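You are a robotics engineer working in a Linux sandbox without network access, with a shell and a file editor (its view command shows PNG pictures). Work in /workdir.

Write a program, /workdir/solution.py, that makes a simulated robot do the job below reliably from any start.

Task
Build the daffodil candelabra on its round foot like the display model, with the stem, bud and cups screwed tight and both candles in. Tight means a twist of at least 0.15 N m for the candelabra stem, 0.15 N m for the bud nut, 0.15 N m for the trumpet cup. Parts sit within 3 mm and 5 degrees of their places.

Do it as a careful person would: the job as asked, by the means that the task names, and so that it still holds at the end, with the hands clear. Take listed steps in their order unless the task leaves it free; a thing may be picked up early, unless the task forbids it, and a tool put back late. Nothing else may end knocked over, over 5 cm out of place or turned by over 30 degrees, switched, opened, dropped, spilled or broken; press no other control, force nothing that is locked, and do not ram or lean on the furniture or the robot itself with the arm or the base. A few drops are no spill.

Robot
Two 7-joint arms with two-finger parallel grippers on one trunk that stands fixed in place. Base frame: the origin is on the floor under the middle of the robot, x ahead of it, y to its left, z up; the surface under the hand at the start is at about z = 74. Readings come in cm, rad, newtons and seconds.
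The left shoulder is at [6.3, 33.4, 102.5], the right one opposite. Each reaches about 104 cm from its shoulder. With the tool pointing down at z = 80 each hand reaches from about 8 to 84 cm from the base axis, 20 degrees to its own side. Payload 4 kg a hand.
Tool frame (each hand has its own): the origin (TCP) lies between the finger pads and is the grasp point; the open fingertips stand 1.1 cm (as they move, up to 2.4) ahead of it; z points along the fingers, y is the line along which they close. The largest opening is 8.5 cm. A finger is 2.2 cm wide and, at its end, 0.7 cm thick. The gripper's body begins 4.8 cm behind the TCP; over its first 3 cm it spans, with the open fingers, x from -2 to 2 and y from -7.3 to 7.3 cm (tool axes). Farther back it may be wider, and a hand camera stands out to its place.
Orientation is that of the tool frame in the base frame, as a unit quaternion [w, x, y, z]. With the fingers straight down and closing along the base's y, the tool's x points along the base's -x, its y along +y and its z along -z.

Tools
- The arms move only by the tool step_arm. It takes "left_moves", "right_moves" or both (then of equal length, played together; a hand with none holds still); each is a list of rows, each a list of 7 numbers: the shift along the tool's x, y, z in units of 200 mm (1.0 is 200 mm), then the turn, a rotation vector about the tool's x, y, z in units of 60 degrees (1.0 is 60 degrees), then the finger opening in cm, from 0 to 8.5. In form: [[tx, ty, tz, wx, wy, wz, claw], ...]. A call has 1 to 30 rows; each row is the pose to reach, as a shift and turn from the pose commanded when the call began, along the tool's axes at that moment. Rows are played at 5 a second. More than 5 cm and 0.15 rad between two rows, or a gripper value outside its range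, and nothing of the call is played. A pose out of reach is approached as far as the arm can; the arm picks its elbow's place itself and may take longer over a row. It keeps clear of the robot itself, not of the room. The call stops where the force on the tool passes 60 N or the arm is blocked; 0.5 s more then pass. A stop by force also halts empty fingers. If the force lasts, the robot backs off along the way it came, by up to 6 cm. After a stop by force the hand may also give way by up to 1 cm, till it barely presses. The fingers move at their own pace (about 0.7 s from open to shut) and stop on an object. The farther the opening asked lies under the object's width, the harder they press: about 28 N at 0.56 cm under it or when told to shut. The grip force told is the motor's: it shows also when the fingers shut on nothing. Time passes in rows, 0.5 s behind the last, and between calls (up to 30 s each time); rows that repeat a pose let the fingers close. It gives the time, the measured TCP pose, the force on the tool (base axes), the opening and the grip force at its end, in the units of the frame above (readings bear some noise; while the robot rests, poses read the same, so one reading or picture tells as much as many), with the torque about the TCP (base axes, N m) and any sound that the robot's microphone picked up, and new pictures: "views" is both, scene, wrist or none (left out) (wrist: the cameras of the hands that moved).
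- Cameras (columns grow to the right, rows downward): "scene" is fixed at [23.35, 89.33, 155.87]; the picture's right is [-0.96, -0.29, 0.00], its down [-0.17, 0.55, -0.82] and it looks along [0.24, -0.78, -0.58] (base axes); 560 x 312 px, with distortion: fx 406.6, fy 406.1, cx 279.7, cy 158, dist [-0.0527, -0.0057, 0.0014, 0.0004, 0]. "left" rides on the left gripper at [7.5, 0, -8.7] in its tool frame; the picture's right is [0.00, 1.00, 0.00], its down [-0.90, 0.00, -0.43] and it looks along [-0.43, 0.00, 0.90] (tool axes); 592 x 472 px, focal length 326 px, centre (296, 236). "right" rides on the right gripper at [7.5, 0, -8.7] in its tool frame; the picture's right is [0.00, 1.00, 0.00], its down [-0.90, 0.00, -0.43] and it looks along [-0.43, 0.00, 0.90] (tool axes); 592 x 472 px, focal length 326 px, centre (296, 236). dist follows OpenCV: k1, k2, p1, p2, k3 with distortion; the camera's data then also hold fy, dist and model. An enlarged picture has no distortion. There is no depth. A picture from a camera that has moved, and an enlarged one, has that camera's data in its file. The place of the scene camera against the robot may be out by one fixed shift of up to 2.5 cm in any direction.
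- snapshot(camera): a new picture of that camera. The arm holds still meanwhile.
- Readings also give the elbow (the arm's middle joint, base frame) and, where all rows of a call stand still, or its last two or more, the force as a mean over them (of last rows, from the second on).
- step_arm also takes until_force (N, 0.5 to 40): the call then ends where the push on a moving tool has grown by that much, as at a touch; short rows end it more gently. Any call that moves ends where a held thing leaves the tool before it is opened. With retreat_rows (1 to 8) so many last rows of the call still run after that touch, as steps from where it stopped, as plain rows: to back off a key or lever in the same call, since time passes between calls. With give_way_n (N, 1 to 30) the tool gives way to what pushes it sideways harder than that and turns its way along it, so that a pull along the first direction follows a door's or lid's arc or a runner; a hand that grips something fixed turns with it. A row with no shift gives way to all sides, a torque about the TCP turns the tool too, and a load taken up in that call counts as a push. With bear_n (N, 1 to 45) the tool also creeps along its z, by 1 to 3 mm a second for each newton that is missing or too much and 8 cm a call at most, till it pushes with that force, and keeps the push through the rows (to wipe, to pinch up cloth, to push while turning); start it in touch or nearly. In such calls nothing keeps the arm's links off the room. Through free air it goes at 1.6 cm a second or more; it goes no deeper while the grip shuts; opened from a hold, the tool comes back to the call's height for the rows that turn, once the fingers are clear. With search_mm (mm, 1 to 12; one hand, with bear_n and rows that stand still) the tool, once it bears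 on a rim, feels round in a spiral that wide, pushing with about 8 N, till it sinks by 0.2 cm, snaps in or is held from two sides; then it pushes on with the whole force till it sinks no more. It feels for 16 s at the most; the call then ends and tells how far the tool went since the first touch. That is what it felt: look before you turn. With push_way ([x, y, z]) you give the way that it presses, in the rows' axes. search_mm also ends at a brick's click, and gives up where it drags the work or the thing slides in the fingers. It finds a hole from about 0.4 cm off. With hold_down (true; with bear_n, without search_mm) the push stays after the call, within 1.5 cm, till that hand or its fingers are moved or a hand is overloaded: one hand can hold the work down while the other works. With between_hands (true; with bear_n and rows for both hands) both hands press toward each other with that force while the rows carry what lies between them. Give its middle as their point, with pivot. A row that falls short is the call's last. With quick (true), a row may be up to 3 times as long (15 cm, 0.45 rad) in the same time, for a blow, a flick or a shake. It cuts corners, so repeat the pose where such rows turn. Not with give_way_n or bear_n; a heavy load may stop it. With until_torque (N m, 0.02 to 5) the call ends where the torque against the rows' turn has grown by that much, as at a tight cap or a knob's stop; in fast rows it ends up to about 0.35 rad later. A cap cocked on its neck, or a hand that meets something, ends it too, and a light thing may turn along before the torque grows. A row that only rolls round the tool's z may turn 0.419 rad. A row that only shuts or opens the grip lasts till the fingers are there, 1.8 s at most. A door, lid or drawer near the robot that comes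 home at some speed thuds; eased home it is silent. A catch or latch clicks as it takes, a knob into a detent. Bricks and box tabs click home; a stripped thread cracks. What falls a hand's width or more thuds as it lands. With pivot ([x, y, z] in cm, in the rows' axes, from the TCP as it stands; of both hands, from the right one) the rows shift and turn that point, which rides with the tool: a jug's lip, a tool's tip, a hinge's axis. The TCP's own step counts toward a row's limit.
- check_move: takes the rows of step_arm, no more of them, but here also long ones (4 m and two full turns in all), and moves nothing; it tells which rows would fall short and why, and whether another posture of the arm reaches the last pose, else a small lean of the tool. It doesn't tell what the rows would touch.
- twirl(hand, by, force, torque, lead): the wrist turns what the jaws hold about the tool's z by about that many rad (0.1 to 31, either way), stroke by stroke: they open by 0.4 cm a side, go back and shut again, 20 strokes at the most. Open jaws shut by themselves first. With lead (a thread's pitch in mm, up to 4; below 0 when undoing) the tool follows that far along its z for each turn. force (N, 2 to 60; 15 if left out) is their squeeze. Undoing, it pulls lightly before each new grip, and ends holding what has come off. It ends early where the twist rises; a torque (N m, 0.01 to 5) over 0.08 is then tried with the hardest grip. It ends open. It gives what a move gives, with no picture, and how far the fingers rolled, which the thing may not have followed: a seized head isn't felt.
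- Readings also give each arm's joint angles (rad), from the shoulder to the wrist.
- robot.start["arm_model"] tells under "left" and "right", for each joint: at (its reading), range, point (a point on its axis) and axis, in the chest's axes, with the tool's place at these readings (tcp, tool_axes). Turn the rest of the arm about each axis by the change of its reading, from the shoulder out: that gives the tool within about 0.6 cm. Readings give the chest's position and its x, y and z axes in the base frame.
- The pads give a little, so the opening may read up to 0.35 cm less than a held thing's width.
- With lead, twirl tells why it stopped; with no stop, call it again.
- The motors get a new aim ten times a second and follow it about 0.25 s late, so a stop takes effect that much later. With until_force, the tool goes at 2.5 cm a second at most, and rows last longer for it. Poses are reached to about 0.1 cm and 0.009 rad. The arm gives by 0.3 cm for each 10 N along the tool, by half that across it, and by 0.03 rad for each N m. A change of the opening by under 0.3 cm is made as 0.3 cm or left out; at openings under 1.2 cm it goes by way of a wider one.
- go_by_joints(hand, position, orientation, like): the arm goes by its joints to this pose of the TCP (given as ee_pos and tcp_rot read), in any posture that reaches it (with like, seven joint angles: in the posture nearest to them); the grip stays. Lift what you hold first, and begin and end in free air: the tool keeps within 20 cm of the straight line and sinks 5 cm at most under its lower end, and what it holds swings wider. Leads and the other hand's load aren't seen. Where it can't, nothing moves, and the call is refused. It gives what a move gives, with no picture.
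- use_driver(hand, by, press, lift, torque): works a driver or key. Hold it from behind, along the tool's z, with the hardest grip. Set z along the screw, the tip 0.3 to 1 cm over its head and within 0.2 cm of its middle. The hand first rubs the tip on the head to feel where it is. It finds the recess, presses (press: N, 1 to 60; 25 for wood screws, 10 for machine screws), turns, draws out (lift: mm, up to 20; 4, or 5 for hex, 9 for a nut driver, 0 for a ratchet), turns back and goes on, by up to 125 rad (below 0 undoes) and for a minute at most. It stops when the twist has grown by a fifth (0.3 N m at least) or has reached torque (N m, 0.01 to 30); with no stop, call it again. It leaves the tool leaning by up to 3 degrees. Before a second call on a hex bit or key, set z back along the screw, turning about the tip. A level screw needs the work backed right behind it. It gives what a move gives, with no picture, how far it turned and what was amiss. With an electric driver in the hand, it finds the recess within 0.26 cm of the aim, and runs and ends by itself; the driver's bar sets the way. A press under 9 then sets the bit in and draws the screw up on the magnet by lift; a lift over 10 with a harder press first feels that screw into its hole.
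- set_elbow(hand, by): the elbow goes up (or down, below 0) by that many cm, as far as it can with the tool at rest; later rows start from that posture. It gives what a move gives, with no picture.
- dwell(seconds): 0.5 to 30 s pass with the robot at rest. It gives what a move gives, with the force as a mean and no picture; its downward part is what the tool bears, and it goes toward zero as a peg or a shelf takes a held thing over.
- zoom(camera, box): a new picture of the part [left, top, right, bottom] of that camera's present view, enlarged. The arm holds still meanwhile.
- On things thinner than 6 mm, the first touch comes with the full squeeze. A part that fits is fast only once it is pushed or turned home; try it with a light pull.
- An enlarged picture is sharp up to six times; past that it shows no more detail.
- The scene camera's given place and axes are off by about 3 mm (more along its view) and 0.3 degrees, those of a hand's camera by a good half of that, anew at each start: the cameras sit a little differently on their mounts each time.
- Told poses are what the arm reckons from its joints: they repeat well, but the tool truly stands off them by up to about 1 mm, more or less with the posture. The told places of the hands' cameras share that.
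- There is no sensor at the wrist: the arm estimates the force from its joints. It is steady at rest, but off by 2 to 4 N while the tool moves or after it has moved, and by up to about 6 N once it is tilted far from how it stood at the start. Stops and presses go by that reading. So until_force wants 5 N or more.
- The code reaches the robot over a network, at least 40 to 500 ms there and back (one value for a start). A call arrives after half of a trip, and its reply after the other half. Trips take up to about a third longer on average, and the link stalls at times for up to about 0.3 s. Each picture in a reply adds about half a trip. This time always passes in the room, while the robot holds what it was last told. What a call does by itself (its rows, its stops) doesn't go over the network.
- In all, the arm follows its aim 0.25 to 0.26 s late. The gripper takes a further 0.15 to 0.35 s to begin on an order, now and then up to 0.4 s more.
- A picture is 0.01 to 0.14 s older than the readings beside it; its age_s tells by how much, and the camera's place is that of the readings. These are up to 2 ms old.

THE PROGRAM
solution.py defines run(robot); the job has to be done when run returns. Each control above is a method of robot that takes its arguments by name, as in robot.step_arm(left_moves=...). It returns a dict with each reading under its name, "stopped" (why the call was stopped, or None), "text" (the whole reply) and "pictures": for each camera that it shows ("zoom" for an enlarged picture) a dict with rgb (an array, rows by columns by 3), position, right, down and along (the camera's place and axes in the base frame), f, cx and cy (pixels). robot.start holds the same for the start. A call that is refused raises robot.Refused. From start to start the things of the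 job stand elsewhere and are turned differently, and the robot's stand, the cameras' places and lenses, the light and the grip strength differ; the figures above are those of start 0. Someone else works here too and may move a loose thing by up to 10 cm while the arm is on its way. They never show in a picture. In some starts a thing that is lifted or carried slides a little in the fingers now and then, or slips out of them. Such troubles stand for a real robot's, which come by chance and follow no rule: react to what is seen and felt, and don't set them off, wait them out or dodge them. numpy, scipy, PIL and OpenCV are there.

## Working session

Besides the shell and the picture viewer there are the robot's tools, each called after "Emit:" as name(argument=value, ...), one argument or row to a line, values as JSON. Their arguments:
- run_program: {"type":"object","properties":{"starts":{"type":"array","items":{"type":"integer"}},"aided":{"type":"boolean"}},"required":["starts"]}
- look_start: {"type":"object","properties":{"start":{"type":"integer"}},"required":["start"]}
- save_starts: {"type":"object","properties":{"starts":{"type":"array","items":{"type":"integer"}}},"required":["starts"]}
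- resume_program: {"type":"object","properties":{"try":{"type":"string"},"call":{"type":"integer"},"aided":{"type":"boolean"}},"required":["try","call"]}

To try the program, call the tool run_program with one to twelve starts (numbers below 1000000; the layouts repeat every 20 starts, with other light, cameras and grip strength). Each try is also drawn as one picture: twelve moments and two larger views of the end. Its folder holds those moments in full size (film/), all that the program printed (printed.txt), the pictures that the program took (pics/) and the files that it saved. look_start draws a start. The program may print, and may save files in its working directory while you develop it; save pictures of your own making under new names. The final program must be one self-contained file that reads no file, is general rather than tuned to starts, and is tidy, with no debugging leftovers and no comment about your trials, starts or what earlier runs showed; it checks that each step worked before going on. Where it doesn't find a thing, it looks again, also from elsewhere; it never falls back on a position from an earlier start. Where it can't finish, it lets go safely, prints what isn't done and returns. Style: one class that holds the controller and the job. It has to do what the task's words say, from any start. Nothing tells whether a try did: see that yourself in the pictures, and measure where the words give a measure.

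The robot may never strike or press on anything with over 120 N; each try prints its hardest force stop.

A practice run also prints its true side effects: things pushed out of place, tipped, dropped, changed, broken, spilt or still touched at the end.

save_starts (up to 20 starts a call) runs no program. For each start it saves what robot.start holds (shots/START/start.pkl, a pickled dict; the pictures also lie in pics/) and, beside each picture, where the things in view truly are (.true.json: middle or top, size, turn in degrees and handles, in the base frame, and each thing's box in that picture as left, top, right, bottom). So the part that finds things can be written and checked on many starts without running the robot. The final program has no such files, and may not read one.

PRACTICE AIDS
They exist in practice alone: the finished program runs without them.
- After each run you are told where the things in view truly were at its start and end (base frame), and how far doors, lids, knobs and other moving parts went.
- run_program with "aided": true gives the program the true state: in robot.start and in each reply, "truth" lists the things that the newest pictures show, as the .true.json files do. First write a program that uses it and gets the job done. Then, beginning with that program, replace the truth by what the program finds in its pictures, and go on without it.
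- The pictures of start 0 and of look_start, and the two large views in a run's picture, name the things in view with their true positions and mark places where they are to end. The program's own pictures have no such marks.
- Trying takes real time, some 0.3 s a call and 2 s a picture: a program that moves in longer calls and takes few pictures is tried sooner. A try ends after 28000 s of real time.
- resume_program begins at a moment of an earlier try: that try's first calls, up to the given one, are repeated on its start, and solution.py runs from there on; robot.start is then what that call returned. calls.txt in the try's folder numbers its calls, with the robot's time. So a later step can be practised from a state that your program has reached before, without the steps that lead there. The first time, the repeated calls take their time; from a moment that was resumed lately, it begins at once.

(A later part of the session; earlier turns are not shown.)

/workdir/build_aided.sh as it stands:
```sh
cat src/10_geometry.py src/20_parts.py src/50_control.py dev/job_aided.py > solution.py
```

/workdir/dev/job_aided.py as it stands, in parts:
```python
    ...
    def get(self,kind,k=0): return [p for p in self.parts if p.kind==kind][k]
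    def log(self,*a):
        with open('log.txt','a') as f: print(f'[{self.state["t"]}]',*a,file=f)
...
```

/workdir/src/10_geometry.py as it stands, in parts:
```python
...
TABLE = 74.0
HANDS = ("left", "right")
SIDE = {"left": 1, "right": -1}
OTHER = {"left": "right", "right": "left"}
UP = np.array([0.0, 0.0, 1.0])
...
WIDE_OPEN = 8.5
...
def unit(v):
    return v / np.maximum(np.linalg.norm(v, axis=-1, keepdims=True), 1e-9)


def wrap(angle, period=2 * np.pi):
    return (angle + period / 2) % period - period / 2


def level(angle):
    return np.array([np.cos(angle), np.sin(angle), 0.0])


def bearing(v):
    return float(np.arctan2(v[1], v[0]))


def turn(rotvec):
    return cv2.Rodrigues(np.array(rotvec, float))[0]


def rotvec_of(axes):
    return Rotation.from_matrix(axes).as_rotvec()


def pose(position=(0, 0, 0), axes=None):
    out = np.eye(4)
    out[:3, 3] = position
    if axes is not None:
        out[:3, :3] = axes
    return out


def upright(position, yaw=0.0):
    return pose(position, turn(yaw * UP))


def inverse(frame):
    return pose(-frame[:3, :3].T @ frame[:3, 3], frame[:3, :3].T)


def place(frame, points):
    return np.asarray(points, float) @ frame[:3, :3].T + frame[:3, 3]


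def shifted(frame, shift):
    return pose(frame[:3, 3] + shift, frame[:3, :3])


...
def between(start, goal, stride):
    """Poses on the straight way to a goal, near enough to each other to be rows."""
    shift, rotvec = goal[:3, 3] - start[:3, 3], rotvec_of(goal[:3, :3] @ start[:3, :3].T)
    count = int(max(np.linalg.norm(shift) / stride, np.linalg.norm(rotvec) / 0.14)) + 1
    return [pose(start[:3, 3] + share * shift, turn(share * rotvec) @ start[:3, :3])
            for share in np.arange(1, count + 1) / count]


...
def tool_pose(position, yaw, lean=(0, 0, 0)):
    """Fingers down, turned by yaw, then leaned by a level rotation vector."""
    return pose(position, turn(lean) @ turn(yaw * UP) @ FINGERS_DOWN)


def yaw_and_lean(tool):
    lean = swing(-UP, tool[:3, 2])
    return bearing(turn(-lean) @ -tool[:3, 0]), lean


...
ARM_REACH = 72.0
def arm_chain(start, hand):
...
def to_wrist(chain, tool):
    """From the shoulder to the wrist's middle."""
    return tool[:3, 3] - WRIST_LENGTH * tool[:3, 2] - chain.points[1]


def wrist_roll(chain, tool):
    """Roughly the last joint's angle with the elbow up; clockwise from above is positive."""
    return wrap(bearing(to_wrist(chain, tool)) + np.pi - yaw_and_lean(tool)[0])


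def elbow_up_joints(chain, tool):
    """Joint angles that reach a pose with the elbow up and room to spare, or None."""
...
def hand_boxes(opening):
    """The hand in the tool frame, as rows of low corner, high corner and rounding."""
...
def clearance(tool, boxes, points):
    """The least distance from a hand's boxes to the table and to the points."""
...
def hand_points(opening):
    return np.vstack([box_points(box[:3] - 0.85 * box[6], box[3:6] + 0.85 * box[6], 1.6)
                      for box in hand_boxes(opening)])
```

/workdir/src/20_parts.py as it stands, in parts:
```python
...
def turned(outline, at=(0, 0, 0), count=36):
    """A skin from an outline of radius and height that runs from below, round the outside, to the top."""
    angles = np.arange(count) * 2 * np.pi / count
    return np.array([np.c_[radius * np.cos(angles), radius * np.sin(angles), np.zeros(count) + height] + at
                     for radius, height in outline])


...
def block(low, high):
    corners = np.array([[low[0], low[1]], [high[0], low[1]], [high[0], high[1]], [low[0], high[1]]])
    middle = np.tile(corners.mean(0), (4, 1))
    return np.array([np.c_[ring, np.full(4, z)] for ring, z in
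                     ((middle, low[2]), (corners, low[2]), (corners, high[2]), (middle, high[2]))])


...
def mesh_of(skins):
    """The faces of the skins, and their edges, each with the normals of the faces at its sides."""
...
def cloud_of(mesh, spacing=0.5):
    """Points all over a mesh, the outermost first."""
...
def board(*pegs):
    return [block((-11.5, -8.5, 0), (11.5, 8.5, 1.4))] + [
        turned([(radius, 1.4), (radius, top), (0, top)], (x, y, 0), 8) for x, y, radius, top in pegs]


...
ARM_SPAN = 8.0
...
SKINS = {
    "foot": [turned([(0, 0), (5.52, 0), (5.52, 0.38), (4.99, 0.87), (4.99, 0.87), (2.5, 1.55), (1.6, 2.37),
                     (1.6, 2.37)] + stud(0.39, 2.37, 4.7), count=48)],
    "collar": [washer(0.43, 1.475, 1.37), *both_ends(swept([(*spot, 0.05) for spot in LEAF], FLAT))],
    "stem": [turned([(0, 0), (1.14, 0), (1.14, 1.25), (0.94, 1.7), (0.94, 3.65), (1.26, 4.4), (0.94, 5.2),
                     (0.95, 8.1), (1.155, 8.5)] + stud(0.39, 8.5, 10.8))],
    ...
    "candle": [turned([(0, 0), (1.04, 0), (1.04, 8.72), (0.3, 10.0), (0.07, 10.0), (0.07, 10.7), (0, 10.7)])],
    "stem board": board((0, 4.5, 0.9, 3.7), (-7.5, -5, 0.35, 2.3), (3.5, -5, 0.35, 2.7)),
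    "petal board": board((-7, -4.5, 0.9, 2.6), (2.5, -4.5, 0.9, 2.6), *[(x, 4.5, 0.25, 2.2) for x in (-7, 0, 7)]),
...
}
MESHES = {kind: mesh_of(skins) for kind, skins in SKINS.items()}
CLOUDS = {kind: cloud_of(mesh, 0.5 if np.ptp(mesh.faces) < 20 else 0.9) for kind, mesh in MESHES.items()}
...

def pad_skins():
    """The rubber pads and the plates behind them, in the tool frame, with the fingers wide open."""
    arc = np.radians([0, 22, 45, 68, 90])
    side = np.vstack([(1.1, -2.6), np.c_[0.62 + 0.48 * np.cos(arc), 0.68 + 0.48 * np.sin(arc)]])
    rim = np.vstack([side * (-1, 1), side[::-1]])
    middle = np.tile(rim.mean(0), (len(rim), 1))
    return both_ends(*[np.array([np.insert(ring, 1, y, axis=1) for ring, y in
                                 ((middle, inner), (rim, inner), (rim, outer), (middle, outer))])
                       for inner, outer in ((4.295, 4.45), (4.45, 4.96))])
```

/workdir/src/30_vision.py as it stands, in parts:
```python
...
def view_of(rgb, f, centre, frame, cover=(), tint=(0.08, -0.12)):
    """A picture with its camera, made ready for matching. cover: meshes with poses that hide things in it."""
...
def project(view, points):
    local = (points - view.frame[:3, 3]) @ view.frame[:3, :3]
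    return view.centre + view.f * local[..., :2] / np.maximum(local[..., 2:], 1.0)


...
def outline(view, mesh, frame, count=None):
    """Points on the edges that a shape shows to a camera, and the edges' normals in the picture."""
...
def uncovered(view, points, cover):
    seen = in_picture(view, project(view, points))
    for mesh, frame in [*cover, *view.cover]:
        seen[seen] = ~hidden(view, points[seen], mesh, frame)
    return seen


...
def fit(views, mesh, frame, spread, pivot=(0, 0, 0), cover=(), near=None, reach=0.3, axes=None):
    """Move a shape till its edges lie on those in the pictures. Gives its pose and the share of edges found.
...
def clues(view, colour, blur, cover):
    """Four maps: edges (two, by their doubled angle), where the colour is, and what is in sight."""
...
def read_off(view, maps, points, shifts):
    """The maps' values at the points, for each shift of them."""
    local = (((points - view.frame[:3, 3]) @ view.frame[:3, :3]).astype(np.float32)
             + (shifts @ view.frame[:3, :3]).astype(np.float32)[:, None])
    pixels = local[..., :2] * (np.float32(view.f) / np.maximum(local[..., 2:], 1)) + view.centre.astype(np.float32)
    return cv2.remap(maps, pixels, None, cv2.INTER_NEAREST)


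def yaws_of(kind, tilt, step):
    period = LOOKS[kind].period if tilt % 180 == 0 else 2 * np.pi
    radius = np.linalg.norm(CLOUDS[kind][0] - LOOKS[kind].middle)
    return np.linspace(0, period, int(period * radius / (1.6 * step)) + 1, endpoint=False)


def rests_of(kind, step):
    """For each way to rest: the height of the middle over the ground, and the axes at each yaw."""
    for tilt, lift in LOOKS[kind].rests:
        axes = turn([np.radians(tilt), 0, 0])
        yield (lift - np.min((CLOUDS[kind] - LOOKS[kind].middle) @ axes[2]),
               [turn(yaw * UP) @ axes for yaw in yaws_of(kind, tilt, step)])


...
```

```bash
cd /workdir && cp -r src dev/src_v1 && python - <<'EOF'
import re
p='src/20_parts.py'; s=open(p).read()
a=s.index('MESHES = {kind'); b=s.index('def pad_skins')
s=s[:a]+'''

def shape_of(skins, colour=None, middle=0.0, period=0.0, *rests):
    """middle: the height of a point on the axis; period: the turn after which the shape repeats, 0 if it is
    round; rests: ways to stand or lie, as tilt about x in degrees and lift over the ground."""
    mesh = mesh_of(skins)
    return SimpleNamespace(mesh=mesh, cloud=cloud_of(mesh, 0.5 if np.ptp(mesh.faces) < 20 else 0.9),
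                           colour=colour, middle=middle * UP, period=period, rests=rests)


# Colours are ranges of log(red / green) and log(blue / green), with the table's as zero.
GREEN, YELLOW, LILAC = ((-0.5, -0.7), (-0.1, -0.12)), ((0, -3), (0.7, -0.42)), ((-0.02, 0.1), (0.2, 0.4))
WHITE, BRASS = ((-0.2, -0.03), (0.02, 0.16)), ((0.02, -0.65), (0.45, -0.04))
WOOD, RED = ((0.11, -0.3), (0.35, -0.06)), ((0.45, -0.1), (2, 0.5))
SHAPES = {kind: shape_of(SKINS[kind], *looks) for kind, looks in {
    "foot": (BRASS, 1.5, 0, (0, 0)),
    "collar": (GREEN, 0.7, np.pi, (0, 0), (80, 0), (145, 0)),
    "stem": (BRASS, 5.0, 0, (0, 0), (91, 0)),
    "arm": (BRASS, 0.7, np.pi, (0, 0.6), (90, 0)),
    "bud": (GREEN, 2.0, 0, (0, 0), (85, 0), (107, 0)),
    "petals": (WHITE, 0.3, np.pi / 3, (0, 1.2), (0, 0), (180, 0)),
    "cup": (YELLOW, 2.0, np.pi / 6, (0, 0), (80, 0), (180, 0)),
    "candle": (LILAC, 5.0, 0, (0, 0.6), (90, 0)),
    "board": (WOOD, 1.4, np.pi, (0, 0)),
    "stem board": (),
    "petal board": (),
    "candle block": (WOOD, 2.6, np.pi, (0, 0)),
    "riser": (RED, 5.0, np.pi, (0, 0)),
    "model": (),
}.items()}
BOARDS = {"stem board": {"arm": (0, 4.5), "stem": (-7.5, -5)},
          "petal board": {"petals 1": (-7, -4.5), "petals 2": (2.5, -4.5)}}
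BOARD_SIZE = (11.5, 8.5, 1.4)


def kind_of(name):
    return name.rstrip(" 12")


def shape_named(name):
    return SHAPES[kind_of(name)]


'''+s[b:]
s=s.replace('''    "stem board": board((0, 4.5''','''    "board": board(),
    "stem board": board((0, 4.5''')
s+='''

def hand_mesh(opening):
    return mesh_of([block(box[:3] - 0.05, box[3:6] + 0.05) for box in hand_boxes(opening)[:8]])


# ---------------------------------------------------------------- grips and steps

def grip(point, width, bite, yaws=None, skews=(0,), slope=0, cost=0.0):
    """Where the fingers meet a part and how far their tips go past that point. yaws: the hand's turns about
    the part's axis in degrees, None for any; slope: how far the pinched faces are turned about the part's y."""
    return SimpleNamespace(point=np.array(point, float), width=width, bite=bite, yaws=yaws, skews=skews,
                           slope=np.radians(slope), cost=cost)


GRIPS = {
    "foot": [grip((0, 0, 3.7), 0.8, 1.0)],
    "collar": [grip((0, 0, 0.85), 3.0, 0.6, (0, 180), (0, 15, -15, 30, -30, 42, -42)),
               *[grip((end * 3.2, 0, 2.4), 0.15, 0.6, (90, 270), slope=end * 33, cost=6) for end in (1, -1)]],
    "stem": [grip((0, 0, 8.2), 2.3, 1.4)],
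    "arm": [grip((0, 0, 0.8), 2.5, 0.8, (0, 180), (0, 15, -15)),
            *[grip((end * ARM_SPAN, 0, 1.8), 2.2, 0.7, (90, 270), cost=6) for end in (1, -1)]],
    "bud": [grip((0, 0, 2.0), 2.6, 1.0)],
    "petals": [grip((0, 0, 0.4), 5.4, 0.8, range(0, 360, 60))],
    "cup": [grip((0, 0, 2.8), 3.3, 1.0)],
    "candle": [grip((0, 0, 7.8), 2.1, 1.4)],
}


def step_of(base, at, tip, drop=0.0, turns=0):
    """A part's seat on its base; how far the stud's tip or the cup's rim lies above the seat; how far above it
    the part comes to rest on its thread; and the turns from there to the seat."""
    return SimpleNamespace(base=base, at=np.array(at, float), tip=tip, drop=drop, turns=turns)


STEPS = {
    "collar": step_of("foot", (0, 0, 2.4), 2.3),
    "stem": step_of("foot", (0, 0, 3.8), 0.9, 0.38, 3),
    "arm": step_of("stem", (0, 0, 8.5), 2.3),
    "bud": step_of("stem", (0, 0, 10.0), 0.8, 0.6, 6),
    "petals 1": step_of("arm", (ARM_SPAN, 0, 2.1), 1.3),
    "cup 1": step_of("arm", (ARM_SPAN, 0, 2.5), 0.9, 0.3, 3),
    "petals 2": step_of("arm", (-ARM_SPAN, 0, 2.1), 1.3),
    "cup 2": step_of("arm", (-ARM_SPAN, 0, 2.5), 0.9, 0.3, 3),
    "candle 1": step_of("cup 1", (0, 0, 1.3), 2.5),
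    "candle 2": step_of("cup 2", (0, 0, 1.3), 2.5),
}
'''
open(p,'w').write(s)

p='src/30_vision.py'; s=open(p).read()
a=s.index('def yaws_of')
s=s[:a]+'''def rests_of(shape, step):
    """For each way to rest: the height of the middle over the ground, and the axes at each yaw."""
    rests, radius = [], np.linalg.norm(shape.cloud[0] - shape.middle)
    for tilt, lift in shape.rests:
        axes = turn([np.radians(tilt), 0, 0])
        period = shape.period if tilt % 180 == 0 else 2 * np.pi
        yaws = np.linspace(0, period, int(period * radius / (1.6 * step)) + 1, endpoint=False)
        rests.append((lift - np.min((shape.cloud - shape.middle) @ axes[2]), [turn(yaw * UP) @ axes for yaw in yaws]))
    return rests


def all_attitudes(shape, step):
    """Axes for every way in which a shape can be turned."""
    spacing = max(2.2 * step / np.linalg.norm(shape.cloud[0] - shape.middle), 0.2)
    count = int(4 * np.pi / spacing ** 2)
    rolls = np.linspace(0, shape.period, int(shape.period / spacing) + 1, endpoint=False)
    return [turn(2.4 * k * UP) @ turn([np.arccos(1 - (2 * k + 1) / count), 0, 0]) @ turn(roll * UP)
            for k in range(count) for roll in rolls]


def grid_of(low, high, step):
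    ticks = [np.arange(a, b + 1e-6, step) for a, b in zip(low, high)]
    return np.stack(np.meshgrid(*ticks), -1).reshape(-1, 3)


def search(views, shape, spots, rests, step, cover=()):
    """Try a shape at each of the spots in each way to rest. Gives scores with poses, the best first."""
    body = shape.cloud[np.linspace(0, len(shape.cloud) - 1, 25).astype(int)] - shape.middle
    distances = [np.percentile(np.linalg.norm(spots - view.frame[:3, 3], axis=1), 20) for view in views]
    maps = [clues(view, shape.colour, max(0.5 * step * view.f / distance, 1.2), cover)
            for view, distance in zip(views, distances)]
    tiles = np.floor((spots[:, :2] - spots[:, :2].min(0)) / (0.4 * min(distances))) @ (1000, 1)
    found = []
    for (height, turns), tile in product(rests, np.unique(tiles)):
        middles = spots[tiles == tile] + height * UP
        hints = np.array([read_off(view, picture, body @ turns[0].T, middles)[..., 2].mean(1)
                          for view, picture in zip(views, maps)])
        middles = middles[hints.max(0) > 0.1]
        if not len(middles):
            continue
        centre = middles.mean(0)
        for axes in turns:
            edges, seen, coloured, inside = 0, 0.2, 0, 0.2
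            for view, picture, hint in zip(views, maps, hints.max(1)):
                if hint > 0.03:
                    points, normals = outline(view, shape.mesh, pose(centre - axes @ shape.middle, axes), 70)
                    doubled = (normals @ (1, 1j)) ** 2
                    values = read_off(view, picture, np.vstack([points - centre, body @ axes.T]), middles)
                    rim, core = values[:, :len(points)], values[:, len(points):]
                    edges += (rim[..., 0] @ doubled.real + rim[..., 1] @ doubled.imag) / len(points)
                    seen += rim[..., 3].mean(1)
                    coloured += core[..., 2].mean(1)
                    inside += core[..., 3].mean(1)
            scores = edges / seen + 0.3 * coloured / inside
            for _ in range(2):
                best = np.argmax(scores)
                found.append((scores[best], pose(middles[best] - axes @ shape.middle, axes)))
                scores[np.linalg.norm(middles - middles[best], axis=1) < 2.5] = -1
    return sorted(found, key=lambda item: -item[0])


def distinct(found, shape, count):
    """The best of the poses that a search gave, without those that are much the same."""
    kept = []
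    for score, frame in found[:400]:
        marks = place(frame, [shape.middle, shape.middle + 3 * UP])
        if score > 0.6 * found[0][0] and all(np.linalg.norm(marks - other) > 0.9 for _, _, other in kept):
            kept.append((score, frame, marks))
    return [(score, frame) for score, frame, _ in kept[:count]]
'''
open(p,'w').write(s)
EOF
rm src/50_control.py
cat > src/50_control.py <<'EOF'


# ---------------------------------------------------------------- the robot and the job

# The hand camera in the tool frame: columns are the picture's right, its down and the view.
CAMERA = pose((7.54, 0.03, -8.74), np.array([[0, -0.9023, -0.4311], [1, 0, 0], [0, -0.4311, 0.9023]]))
SURVEY = (("right", 47, -32, -90), ("left", 48, 8, 0), ("left", 47, 10, 90), ("left", 47, 32, 90),
          ("right", 47, -10, -90))
SECOND_SURVEY = (("left", 46, 44, 0), ("left", 36, 18, 120), ("right", 46, -40, 0), ("right", 36, -18, -120))
SURVEY_HEIGHT = TABLE + 39
WORK_AREA = ((16, -62, TABLE), (92, 66, TABLE))
GOOD_FIT = 0.5
HOLD_OPENING = 5.0
TWIST_LIMIT = 0.4
TIGHT = 0.15


def rows_to(tool, poses, opening):
    """The rows for step_arm that lead from where the tool is through the poses."""
    rows, last = [], np.zeros(3)
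    for goal in poses:
        step = inverse(tool) @ goal
        rotvec = rotvec_of(step[:3, :3])
        if rotvec @ last < 0 and np.linalg.norm(last) > 2:
            rotvec -= 2 * np.pi * unit(rotvec)
        last = rotvec
        rows.append([*map(float, step[:3, 3] / 20), *map(float, rotvec * 3 / np.pi), float(opening)])
    return rows


def roll_rows(first, last, pace, opening, sink=0.0):
    """Rows that roll the tool from one angle to another; it sinks by so much for each rad."""
    angles = np.linspace(first, last, int(abs(last - first) / pace) + 2)[1:]
    return [[0, 0, float(sink * max(angle, first) / 20), 0, 0, float(angle * 3 / np.pi), float(opening)]
            for angle in angles]


def ball(centre, radius):
    return centre + radius * np.vstack([np.eye(3), -np.eye(3)])


def distance(a, b):
    return float(np.linalg.norm(a[:3, 3] - b[:3, 3]))


class CandelabraBuilder:
    """A step that goes wrong raises RuntimeError; the job then backs off, looks again and goes on from there."""

    def __init__(self, robot):
        self.robot = robot
        self.state = robot.start
        self.chains = {hand: arm_chain(robot.start, hand) for hand in HANDS}
        self.claw = {hand: WIDE_OPEN for hand in HANDS}
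        self.load = {hand: None for hand in HANDS}
        self.mount = {}
        self.tint = {}
        self.reading_error = {hand: pose() for hand in HANDS}
        self.active = "left"
        self.poses = {}
        self.built = ["foot"]
        self.mislaid = set()
        self.shunned = []
        self.efforts = {}
        self.table_area = None
        self.direction = 0.0

    # ------------------------------------------------------------ moving

    def call(self, control, **arguments):
        try:
            reply = getattr(self.robot, control)(**arguments)
        except self.robot.Refused as refusal:
            raise RuntimeError(f"{control} was refused: {refusal}") from refusal
        if "left_ee_pos" in reply:
            self.state = reply
        return reply

    def tool(self, hand):
        w, x, y, z = self.state[hand + "_tcp_rot"]
        reading = pose(self.state[hand + "_ee_pos"], Rotation.from_quat([x, y, z, w]).as_matrix())
        return reading @ self.reading_error[hand]

    def opening(self, hand):
        return self.state[hand + "_gripper_width"]

    def step(self, hand, rows, **options):
        """Play rows and watch the load. True if the touch or twist that was asked for ended them."""
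        stopped = self.call("step_arm", **{hand + "_moves": rows}, **options)["stopped"] or ""
        load = self.load[hand]
        if load:
            self.poses[load.name] = self.tool(hand) @ load.frame
            if "left the tool" in stopped or self.opening(hand) < 0.5 * load.width - 0.2:
                self.load[hand] = None
                self.poses[load.name][2, 3] = TABLE
                self.mislaid.add(load.name)
                raise RuntimeError("it slipped out of the fingers")
        if stopped and not options:
            raise RuntimeError(f"the {hand} arm was stopped")
        return bool(stopped)

    def play(self, hand, poses, **options):
        for first in range(0, len(poses), 30):
            some = poses[first:first + 30]
            if self.step(hand, rows_to(self.tool(hand), some, self.claw[hand]), **options):
                return True
            miss = inverse(self.tool(hand)) @ some[-1]
            if np.linalg.norm(miss[:3, 3]) > 1.0 or np.linalg.norm(rotvec_of(miss[:3, :3])) > 0.06:
                self.shunned.append(poses[-1])
                raise RuntimeError(f"the {hand} arm fell short")
        return False

    def line(self, hand, goal, stride=3.0, **options):
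        return self.play(hand, between(self.tool(hand), goal, stride), **options)

    def settle(self, hand, goal):
        """Take out what the last move fell short by."""
        for _ in range(2):
            error = inverse(self.tool(hand)) @ goal
            if np.linalg.norm(error[:3, 3]) > 0.04 or np.linalg.norm(rotvec_of(error[:3, :3])) > 0.005:
                self.line(hand, goal)

    def feel_way(self, hand, goal, stride, force):
        """Go straight to a pose, but end at a touch. A stop that the next try gets past was no touch."""
        for _ in range(4):
            before = self.tool(hand)
            touched = self.line(hand, goal, stride, until_force=force)
            if not touched or distance(self.tool(hand), goal) < 0.3 or distance(self.tool(hand), before) < 0.15:
                return

    def set_claw(self, hand, opening):
        self.claw[hand] = float(np.clip(opening, 0, WIDE_OPEN))
        self.step(hand, [[0, 0, 0, 0, 0, 0, self.claw[hand]]])

    def back_off(self, hand, length=5.0):
        self.line(hand, self.tool(hand) @ pose((0, 0, -length)), 1.5)

    def obstacles(self, without=(), hand=None):
        """Points on all that is known to be there; with a hand given, on the other hand too."""
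        clouds = [place(frame, shape_named(name).cloud) for name, frame in self.poses.items()
                  if name not in without and not self.holder_of(name)]
        if hand:
            clouds.append(place(self.tool(OTHER[hand]), hand_points(self.opening(OTHER[hand]))))
        return np.vstack(clouds + [np.zeros((1, 3))])

    def holder_of(self, name):
        return next((hand for hand, load in self.load.items() if load and load.name == name), None)

    def bulk(self, hand, opening):
        """The hand's boxes at an opening, or as it is with one more round its load."""
        load = self.load[hand]
        if load is None:
            return hand_boxes(opening)
        cloud = place(load.frame, shape_named(load.name).cloud)
        return np.vstack([hand_boxes(load.width), [*cloud.min(0), *cloud.max(0), 0]])

    def within_reach(self, hand, tool):
        wrist = to_wrist(self.chains[hand], tool)
        spread = np.linalg.norm(wrist[:2])
        excess = spread - np.sqrt(max(ARM_REACH ** 2 - wrist[2] ** 2, 1))
        return shifted(tool, -max(excess, 0) * np.r_[wrist[:2], 0] / spread)

    def route(self, hand, goal):
        """Poses from here to the goal: straight if there is room, else over what is in the way."""
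        chain, ends = self.chains[hand], []
        joints = elbow_up_joints(chain, goal)
        rolls = (chain.side * self.state[hand + "_joint angles"][6],
                 wrist_roll(chain, goal) if joints is None else chain.side * joints[6])
        for tool, roll in zip((self.tool(hand), goal), rolls):
            yaw, lean = yaw_and_lean(tool)
            about = bearing(to_wrist(chain, tool)) + np.pi - roll
            ends.append(np.r_[tool[:3, 3], about + wrap(yaw - about), lean])
        boxes, points = self.bulk(hand, self.claw[hand]), self.obstacles(hand=hand)
        stride = 3.0 if self.load[hand] else 4.2
        end_gaps = [clearance(tool, boxes, points) for tool in (self.tool(hand), goal)]
        best = (-np.inf, None)
        for rise in (None, 0, 3, 6, 10, 14, 19, 25, 32):
            corners = list(ends)
            if rise is not None:
                corners[1:1] = [np.r_[end[:2], max(ends[0][2], ends[1][2]) + rise, end[3:]] for end in ends]
            stations = [corners[0]]
            for a, b in zip(corners[:-1], corners[1:]):
                angle = abs(b[3] - a[3]) + np.linalg.norm(b[4:] - a[4:])
                count = int(np.ceil(max(np.linalg.norm(b[:3] - a[:3]) / stride, angle / 0.135)))
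                stations += list(np.linspace(a, b, count + 1)[1:])
            poses = [self.within_reach(hand, tool_pose(s[:3], s[3], s[4:])) for s in stations]
            halves = [pose((a[:3, 3] + b[:3, 3]) / 2, b[:3, :3]) for a, b in zip(poses, poses[1:])]
            spare = np.inf
            for tool in poses[1:] + halves:
                wanted = min([2.0] + [gap + 0.3 * np.linalg.norm(tool[:2, 3] - end[:2]) - 0.2
                                      for gap, end in zip(end_gaps, ends)])
                spare = min(spare, clearance(tool, boxes, points) - wanted)
                if spare <= best[0]:
                    break
            if spare > best[0]:
                best = (spare, [self.tool(hand), *poses[1:-1], goal])
            if spare >= 0:
                break
        return [step for a, b in zip(best[1], best[1][1:]) for step in between(a, b, 4.8)]

    def can_follow(self, hand, poses):
        some = poses[::-(len(poses) // 30 + 1)][::-1]
        rows = rows_to(self.tool(hand), some, self.claw[hand])
        return "fall short" not in self.call("check_move", **{hand + "_moves": rows})["text"]

    def travel(self, hand, goal, opening=WIDE_OPEN):
        """Go to a pose round what is in the way. An empty hand arrives with the given opening."""
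        self.claw[hand] = min(self.claw[hand], opening)
        poses = self.route(hand, goal)
        if not self.can_follow(hand, poses):
            self.unwind(hand)
            poses = self.route(hand, goal)
            if not self.can_follow(hand, poses):
                self.shunned.append(goal)
                raise RuntimeError(f"the {hand} arm has no way there")
        self.play(hand, poses)
        if not self.load[hand] and self.claw[hand] < opening:
            self.set_claw(hand, opening)

    def unwind(self, hand):
        """Rise above everything and take up the usual posture."""
        home = shifted(self.home(hand), 12 * UP)
        rise = max(home[2, 3] - self.tool(hand)[2, 3], 0)
        poses = [self.within_reach(hand, tool) for tool in
                 between(self.tool(hand), shifted(self.tool(hand), rise * UP), 3.0)]
        self.step(hand, rows_to(self.tool(hand), poses, self.claw[hand]))
        if self.tool(hand)[2, 3] > home[2, 3] - 6:
            x, y, z, w = map(float, Rotation.from_matrix(home[:3, :3]).as_quat())
            self.call("go_by_joints", hand=hand, position=home[:3, 3].tolist(), orientation=[w, x, y, z],
                      like=elbow_up_joints(self.chains[hand], home).tolist())

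    @staticmethod
    def home(hand):
        return tool_pose((32, SIDE[hand] * 42, TABLE + 30), np.pi + SIDE[hand] * 0.5)

    def park(self, hand):
        if distance(self.tool(hand), self.home(hand)) > 2:
            self.travel(hand, self.home(hand))

    def use(self, hand):
        """Give one hand the table."""
        self.park(OTHER[hand])
        self.active = hand

    def effort(self, hand, tool):
        """How awkward a pose is for the arm: infinite if it is out of reach, high if it went wrong before."""
        key, chain = (hand, tool.round(2).tobytes()), self.chains[hand]
        if key not in self.efforts:
            joints, wrist = elbow_up_joints(chain, tool), to_wrist(chain, tool)
            if joints is None or abs(wrist[1] + chain.points[1][1]) > 70:
                self.efforts[key] = np.inf
            else:
                self.efforts[key] = (max(0, np.linalg.norm(wrist) - 64) / 8 + max(0, 38 - np.linalg.norm(wrist)) / 6
                                     + 0.15 * abs(joints[6]) + 1.5 * max(0, abs(joints[6]) - 2.0))
        return self.efforts[key] + sum(2.0 for bad in self.shunned if distance(tool, bad) < 7
                                       and np.linalg.norm(tool[:3, :3] - bad[:3, :3]) < 0.4)

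    # ------------------------------------------------------------ looking

    def picture(self, hand, points=None):
        """A view by a hand's camera; enlarged to take in the points if there are any."""
        if points is None:
            picture = self.call("snapshot", camera=hand)["pictures"][hand]
        else:
            lens = self.robot.start["pictures"][hand]
            size = np.array(lens["rgb"].shape[1::-1])
            local = place(inverse(self.tool(hand) @ self.mount.get(hand, CAMERA)), points)
            pixels = np.clip(lens["f"] * local[:, :2] / np.maximum(local[:, 2:], 1) + (lens["cx"], lens["cy"]), 0, size)
            half = size * np.clip(0.52 * np.max(np.ptp(pixels, axis=0) / size), 1 / 12, 0.498)
            middle = np.clip((pixels.min(0) + pixels.max(0)) / 2, half, size - half)
            box = np.r_[middle - half, middle + half].tolist()
            picture = self.call("zoom", camera=hand, box=box)["pictures"]["zoom"]
        tool = pose(picture["position"], np.c_[picture["right"], picture["down"], picture["along"]]) @ inverse(CAMERA)
        self.reading_error[hand] = self.reading_error[hand] @ inverse(self.tool(hand)) @ tool
        cover = [(hand_mesh(self.opening(each)), self.tool(each)) for each in HANDS
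                 if each == hand or distance(self.tool(each), tool) < 25]
        if self.load[hand]:
            cover.append((shape_named(self.load[hand].name).mesh, tool @ self.load[hand].frame))
        return view_of(picture["rgb"], picture["f"], (picture["cx"], picture["cy"]),
                       tool @ self.mount.get(hand, CAMERA), cover, self.tint.get(hand, (0, 0)))

    def calibrate(self, hand):
        """Find how the camera truly sits, from where it sees the finger pads."""
        views = [self.picture(hand, ball(place(self.tool(hand), (0, side * 4.8, -0.8)), 2.6)) for side in (1, -1)]
        for view in views:
            view.frame, view.cover = CAMERA, []
        pads, support = fit(views, mesh_of(pad_skins()), pose(), [0.3] * 3 + [0.003] * 3, reach=0.5)
        if support > GOOD_FIT:
            self.mount[hand] = inverse(pads) @ CAMERA

    def survey(self, stations):
        """Views of the whole table from high above."""
        taken = []
        for hand, x, y, yaw in stations:
            if self.poses or abs(self.tool(OTHER[hand])[1, 3] - y) < 36 and self.mount:
                self.park(OTHER[hand])
            self.travel(hand, tool_pose((x, y, SURVEY_HEIGHT), np.radians(yaw)))
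            if hand not in self.mount and not self.load[hand]:
                self.calibrate(hand)
            view = self.picture(hand)
            if hand not in self.tint:
                table = grid_of((34, -40, TABLE), (66, 45, TABLE), 1.0)
                columns, rows = project(view, table[uncovered(view, table, [])]).astype(int).T
                view.tint = self.tint[hand] = np.median(view.chroma[rows, columns], axis=0)
            taken.append(view)
        return taken

    def viewpoints(self, hand, centre, yaw, heights, aside):
        """Two tool poses, side by side, from which the camera sees a point."""
        boxes, points = self.bulk(hand, WIDE_OPEN), self.obstacles(hand=hand)
        options = [(abs(extra) * 0.5 + abs(ahead - 5.5) * 0.06 + height * 0.1 + lean * 3, yaw + extra, ahead, height, lean)
                   for extra in np.radians(np.arange(-180, 180, 20)) for ahead in (2.0, 5.5, 9.0)
                   for height in heights for lean in (0, 0.3, 0.6)]
        best = (np.inf, None)
        for cost, angle, ahead, height, lean in sorted(options):
            if cost >= best[0]:
                break
            axes = tool_pose((0, 0, 0), angle, -lean * level(angle + np.pi / 2))[:3, :3]
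            tools = [pose(centre - axes @ (CAMERA[:3, 3] + (-ahead, side, height)), axes) for side in (aside, -aside)]
            if all(clearance(tool, boxes, points) > 1.8 for tool in tools):
                cost += max(self.effort(hand, tool) for tool in tools)
                if cost < best[0]:
                    best = (cost, tools)
        if best[1] is None:
            raise RuntimeError("there is no place to look from")
        return sorted(best[1], key=lambda tool: distance(tool, self.tool(hand)))

    def look(self, hand, centre, radius, yaw=None):
        """Two views of a ball round a point: from close by, or from higher up if the ball is large."""
        self.use(hand)
        yaw = yaw_and_lean(self.tool(hand))[0] if yaw is None else yaw
        heights, aside = ((17, 20, 24, 29, 36), 6.5) if radius < 13 else ((34, 40, 46), 8.0)
        views = []
        for tool in self.viewpoints(hand, centre, yaw, heights, aside):
            self.travel(hand, tool)
            views.append(self.picture(hand, ball(centre, radius)))
        return views

    def shape(self, name):
        """A thing's shape; the foot's takes in all that is built on it."""
        if name != "foot" or len(self.built) == 1:
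            return shape_named(name)
        back = inverse(self.poses["foot"])
        skins = [place(back @ self.poses[part], skin) for part in self.built for skin in SKINS[kind_of(part)]]
        return shape_of(skins, BRASS, 1.5, 2 * np.pi, (0, 0))

    def middle(self, name):
        return place(self.poses[name], shape_named(name).middle)

    def cover(self, name, low=True):
        """Meshes with poses of the other things that may hide a thing; low ones only if asked for."""
        own = self.built if name == "foot" else [name]
        return [(shape_named(other).mesh, frame) for other, frame in self.poses.items()
                if other not in own and other not in self.mislaid and not self.holder_of(other)
                and (low or "board" not in other and other != "candle block")]

    def on_ground(self, spots):
        """The spots, raised where they lie over a board."""
        spots = spots.copy()
        for name, frame in self.poses.items():
            if "board" in name:
                spots[np.all(np.abs(place(inverse(frame), spots)[:, :2]) < BOARD_SIZE[:2], axis=1), 2] += BOARD_SIZE[2]
        return spots

    def best_fit(self, views, name, guesses, reach=0.4):
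        """The pose that suits the views best, of those that the guesses lead to, and its support."""
        shape, loose = self.shape(name), name in STEPS
        spread = [0.4, 0.4, 0.3, 0.12, 0.12, 0.15] if loose else [0.5, 0.5, 0.15, 0.002, 0.002, 0.08]
        middle = place(guesses[0], shape.middle)
        cover = [(mesh, frame) for mesh, frame in self.cover(name)
                 if len(guesses) > 1 or np.linalg.norm(frame[:2, 3] - middle[:2]) < 25]
        return max((fit(views, shape.mesh, guess, spread, shape.middle, cover, reach=reach) for guess in guesses),
                   key=lambda result: result[1])

    def spot(self, views, name, low, high):
        """Search wide views for a thing between two corners of the table. Gives its pose, or None."""
        shape, step = self.shape(name), 0.4 if name in STEPS else 0.8
        spots = grid_of(low, high, step)
        found = search(views, shape, self.on_ground(spots) if name in STEPS else spots, rests_of(shape, step), step,
                       self.cover(name, low=name not in STEPS))
        fits = [(score, *self.best_fit(views, name, [frame], 2 * step)) for score, frame in distinct(found, shape, 5)]
        merit, frame = max(((score + support, frame) for score, frame, support in fits),
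                           key=lambda result: result[0], default=(0, None))
        return frame if merit > 0.75 else None

    def match(self, views, name):
        """A thing's pose in close views, if it is about where it was: at rest, or else turned any way."""
        shape, middle = self.shape(name), self.middle(name)
        frame, support = self.best_fit(views, name, [self.poses[name]])
        if name == "foot" and support > GOOD_FIT + 0.1:
            return frame
        rests = rests_of(shape, 0.25 if name in STEPS else 0.5)
        spots = grid_of(np.r_[middle[:2] - 2, TABLE], np.r_[middle[:2] + 2, TABLE], 0.2)
        trials = [(self.on_ground(spots) if name in STEPS else spots, rests, 0.25)]
        if name in STEPS:
            trials.append((grid_of(middle - (2, 2, 1.2), middle + 2, 0.4), [(0, all_attitudes(shape, 0.45))], 0.45))
        for spots, rests, step in trials:
            found = search(views, shape, spots, rests, step, self.cover(name, low=False))
            guesses = [frame] + [guess for _, guess in distinct(found, shape, 4)]
            frame, support = self.best_fit(views, name, guesses, 2 * step)
            if support > GOOD_FIT + 0.08:
                break
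        return frame if support > GOOD_FIT else None

    def set_pose(self, name, frame):
        """Note where a thing is; what is built moves with the foot."""
        self.mislaid.discard(name)
        if name != "foot" or name not in self.poses:
            self.poses[name] = frame
            return
        change = upright(frame[:3, 3], bearing(frame[:3, 0])) @ inverse(self.poses["foot"])
        self.poses.update({part: change @ self.poses[part] for part in self.built})

    def find(self, name, stance):
        """Measure where a thing is, and search ever wider for it if it has gone. Gives the close views.

        stance() tells the hand to look with, the point and radius to look at, and the hand's best yaw."""
        for scope in ("there", "near", "table", "table again")[name in self.mislaid:]:
            if scope == "near":
                centre = np.r_[self.middle(name)[:2], TABLE]
                hand = self.active if self.load[self.active] or abs(centre[1]) < 12 else HANDS[int(centre[1] < 0)]
                frame = self.spot(self.look(hand, centre + 2 * UP, 19), name, centre - (17, 17, 0), centre + (17, 17, 0))
            elif scope != "there":
                frame = self.spot(self.survey(SURVEY if scope == "table" else SECOND_SURVEY), name, *WORK_AREA)
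            else:
                frame = self.poses[name]
            for _ in range(3):
                if frame is None:
                    break
                self.set_pose(name, frame)
                hand, centre, radius, yaw = stance()
                views = self.look(hand, centre, radius, yaw)
                frame, before = self.match(views, name), self.middle(name)
                if frame is not None and np.linalg.norm(place(frame, shape_named(name).middle) - before) < 1.2:
                    self.set_pose(name, frame)
                    return views
        self.mislaid.add(name)
        raise LookupError(f"the {name} is nowhere to be seen")
EOF
```

```text
(no output)
```

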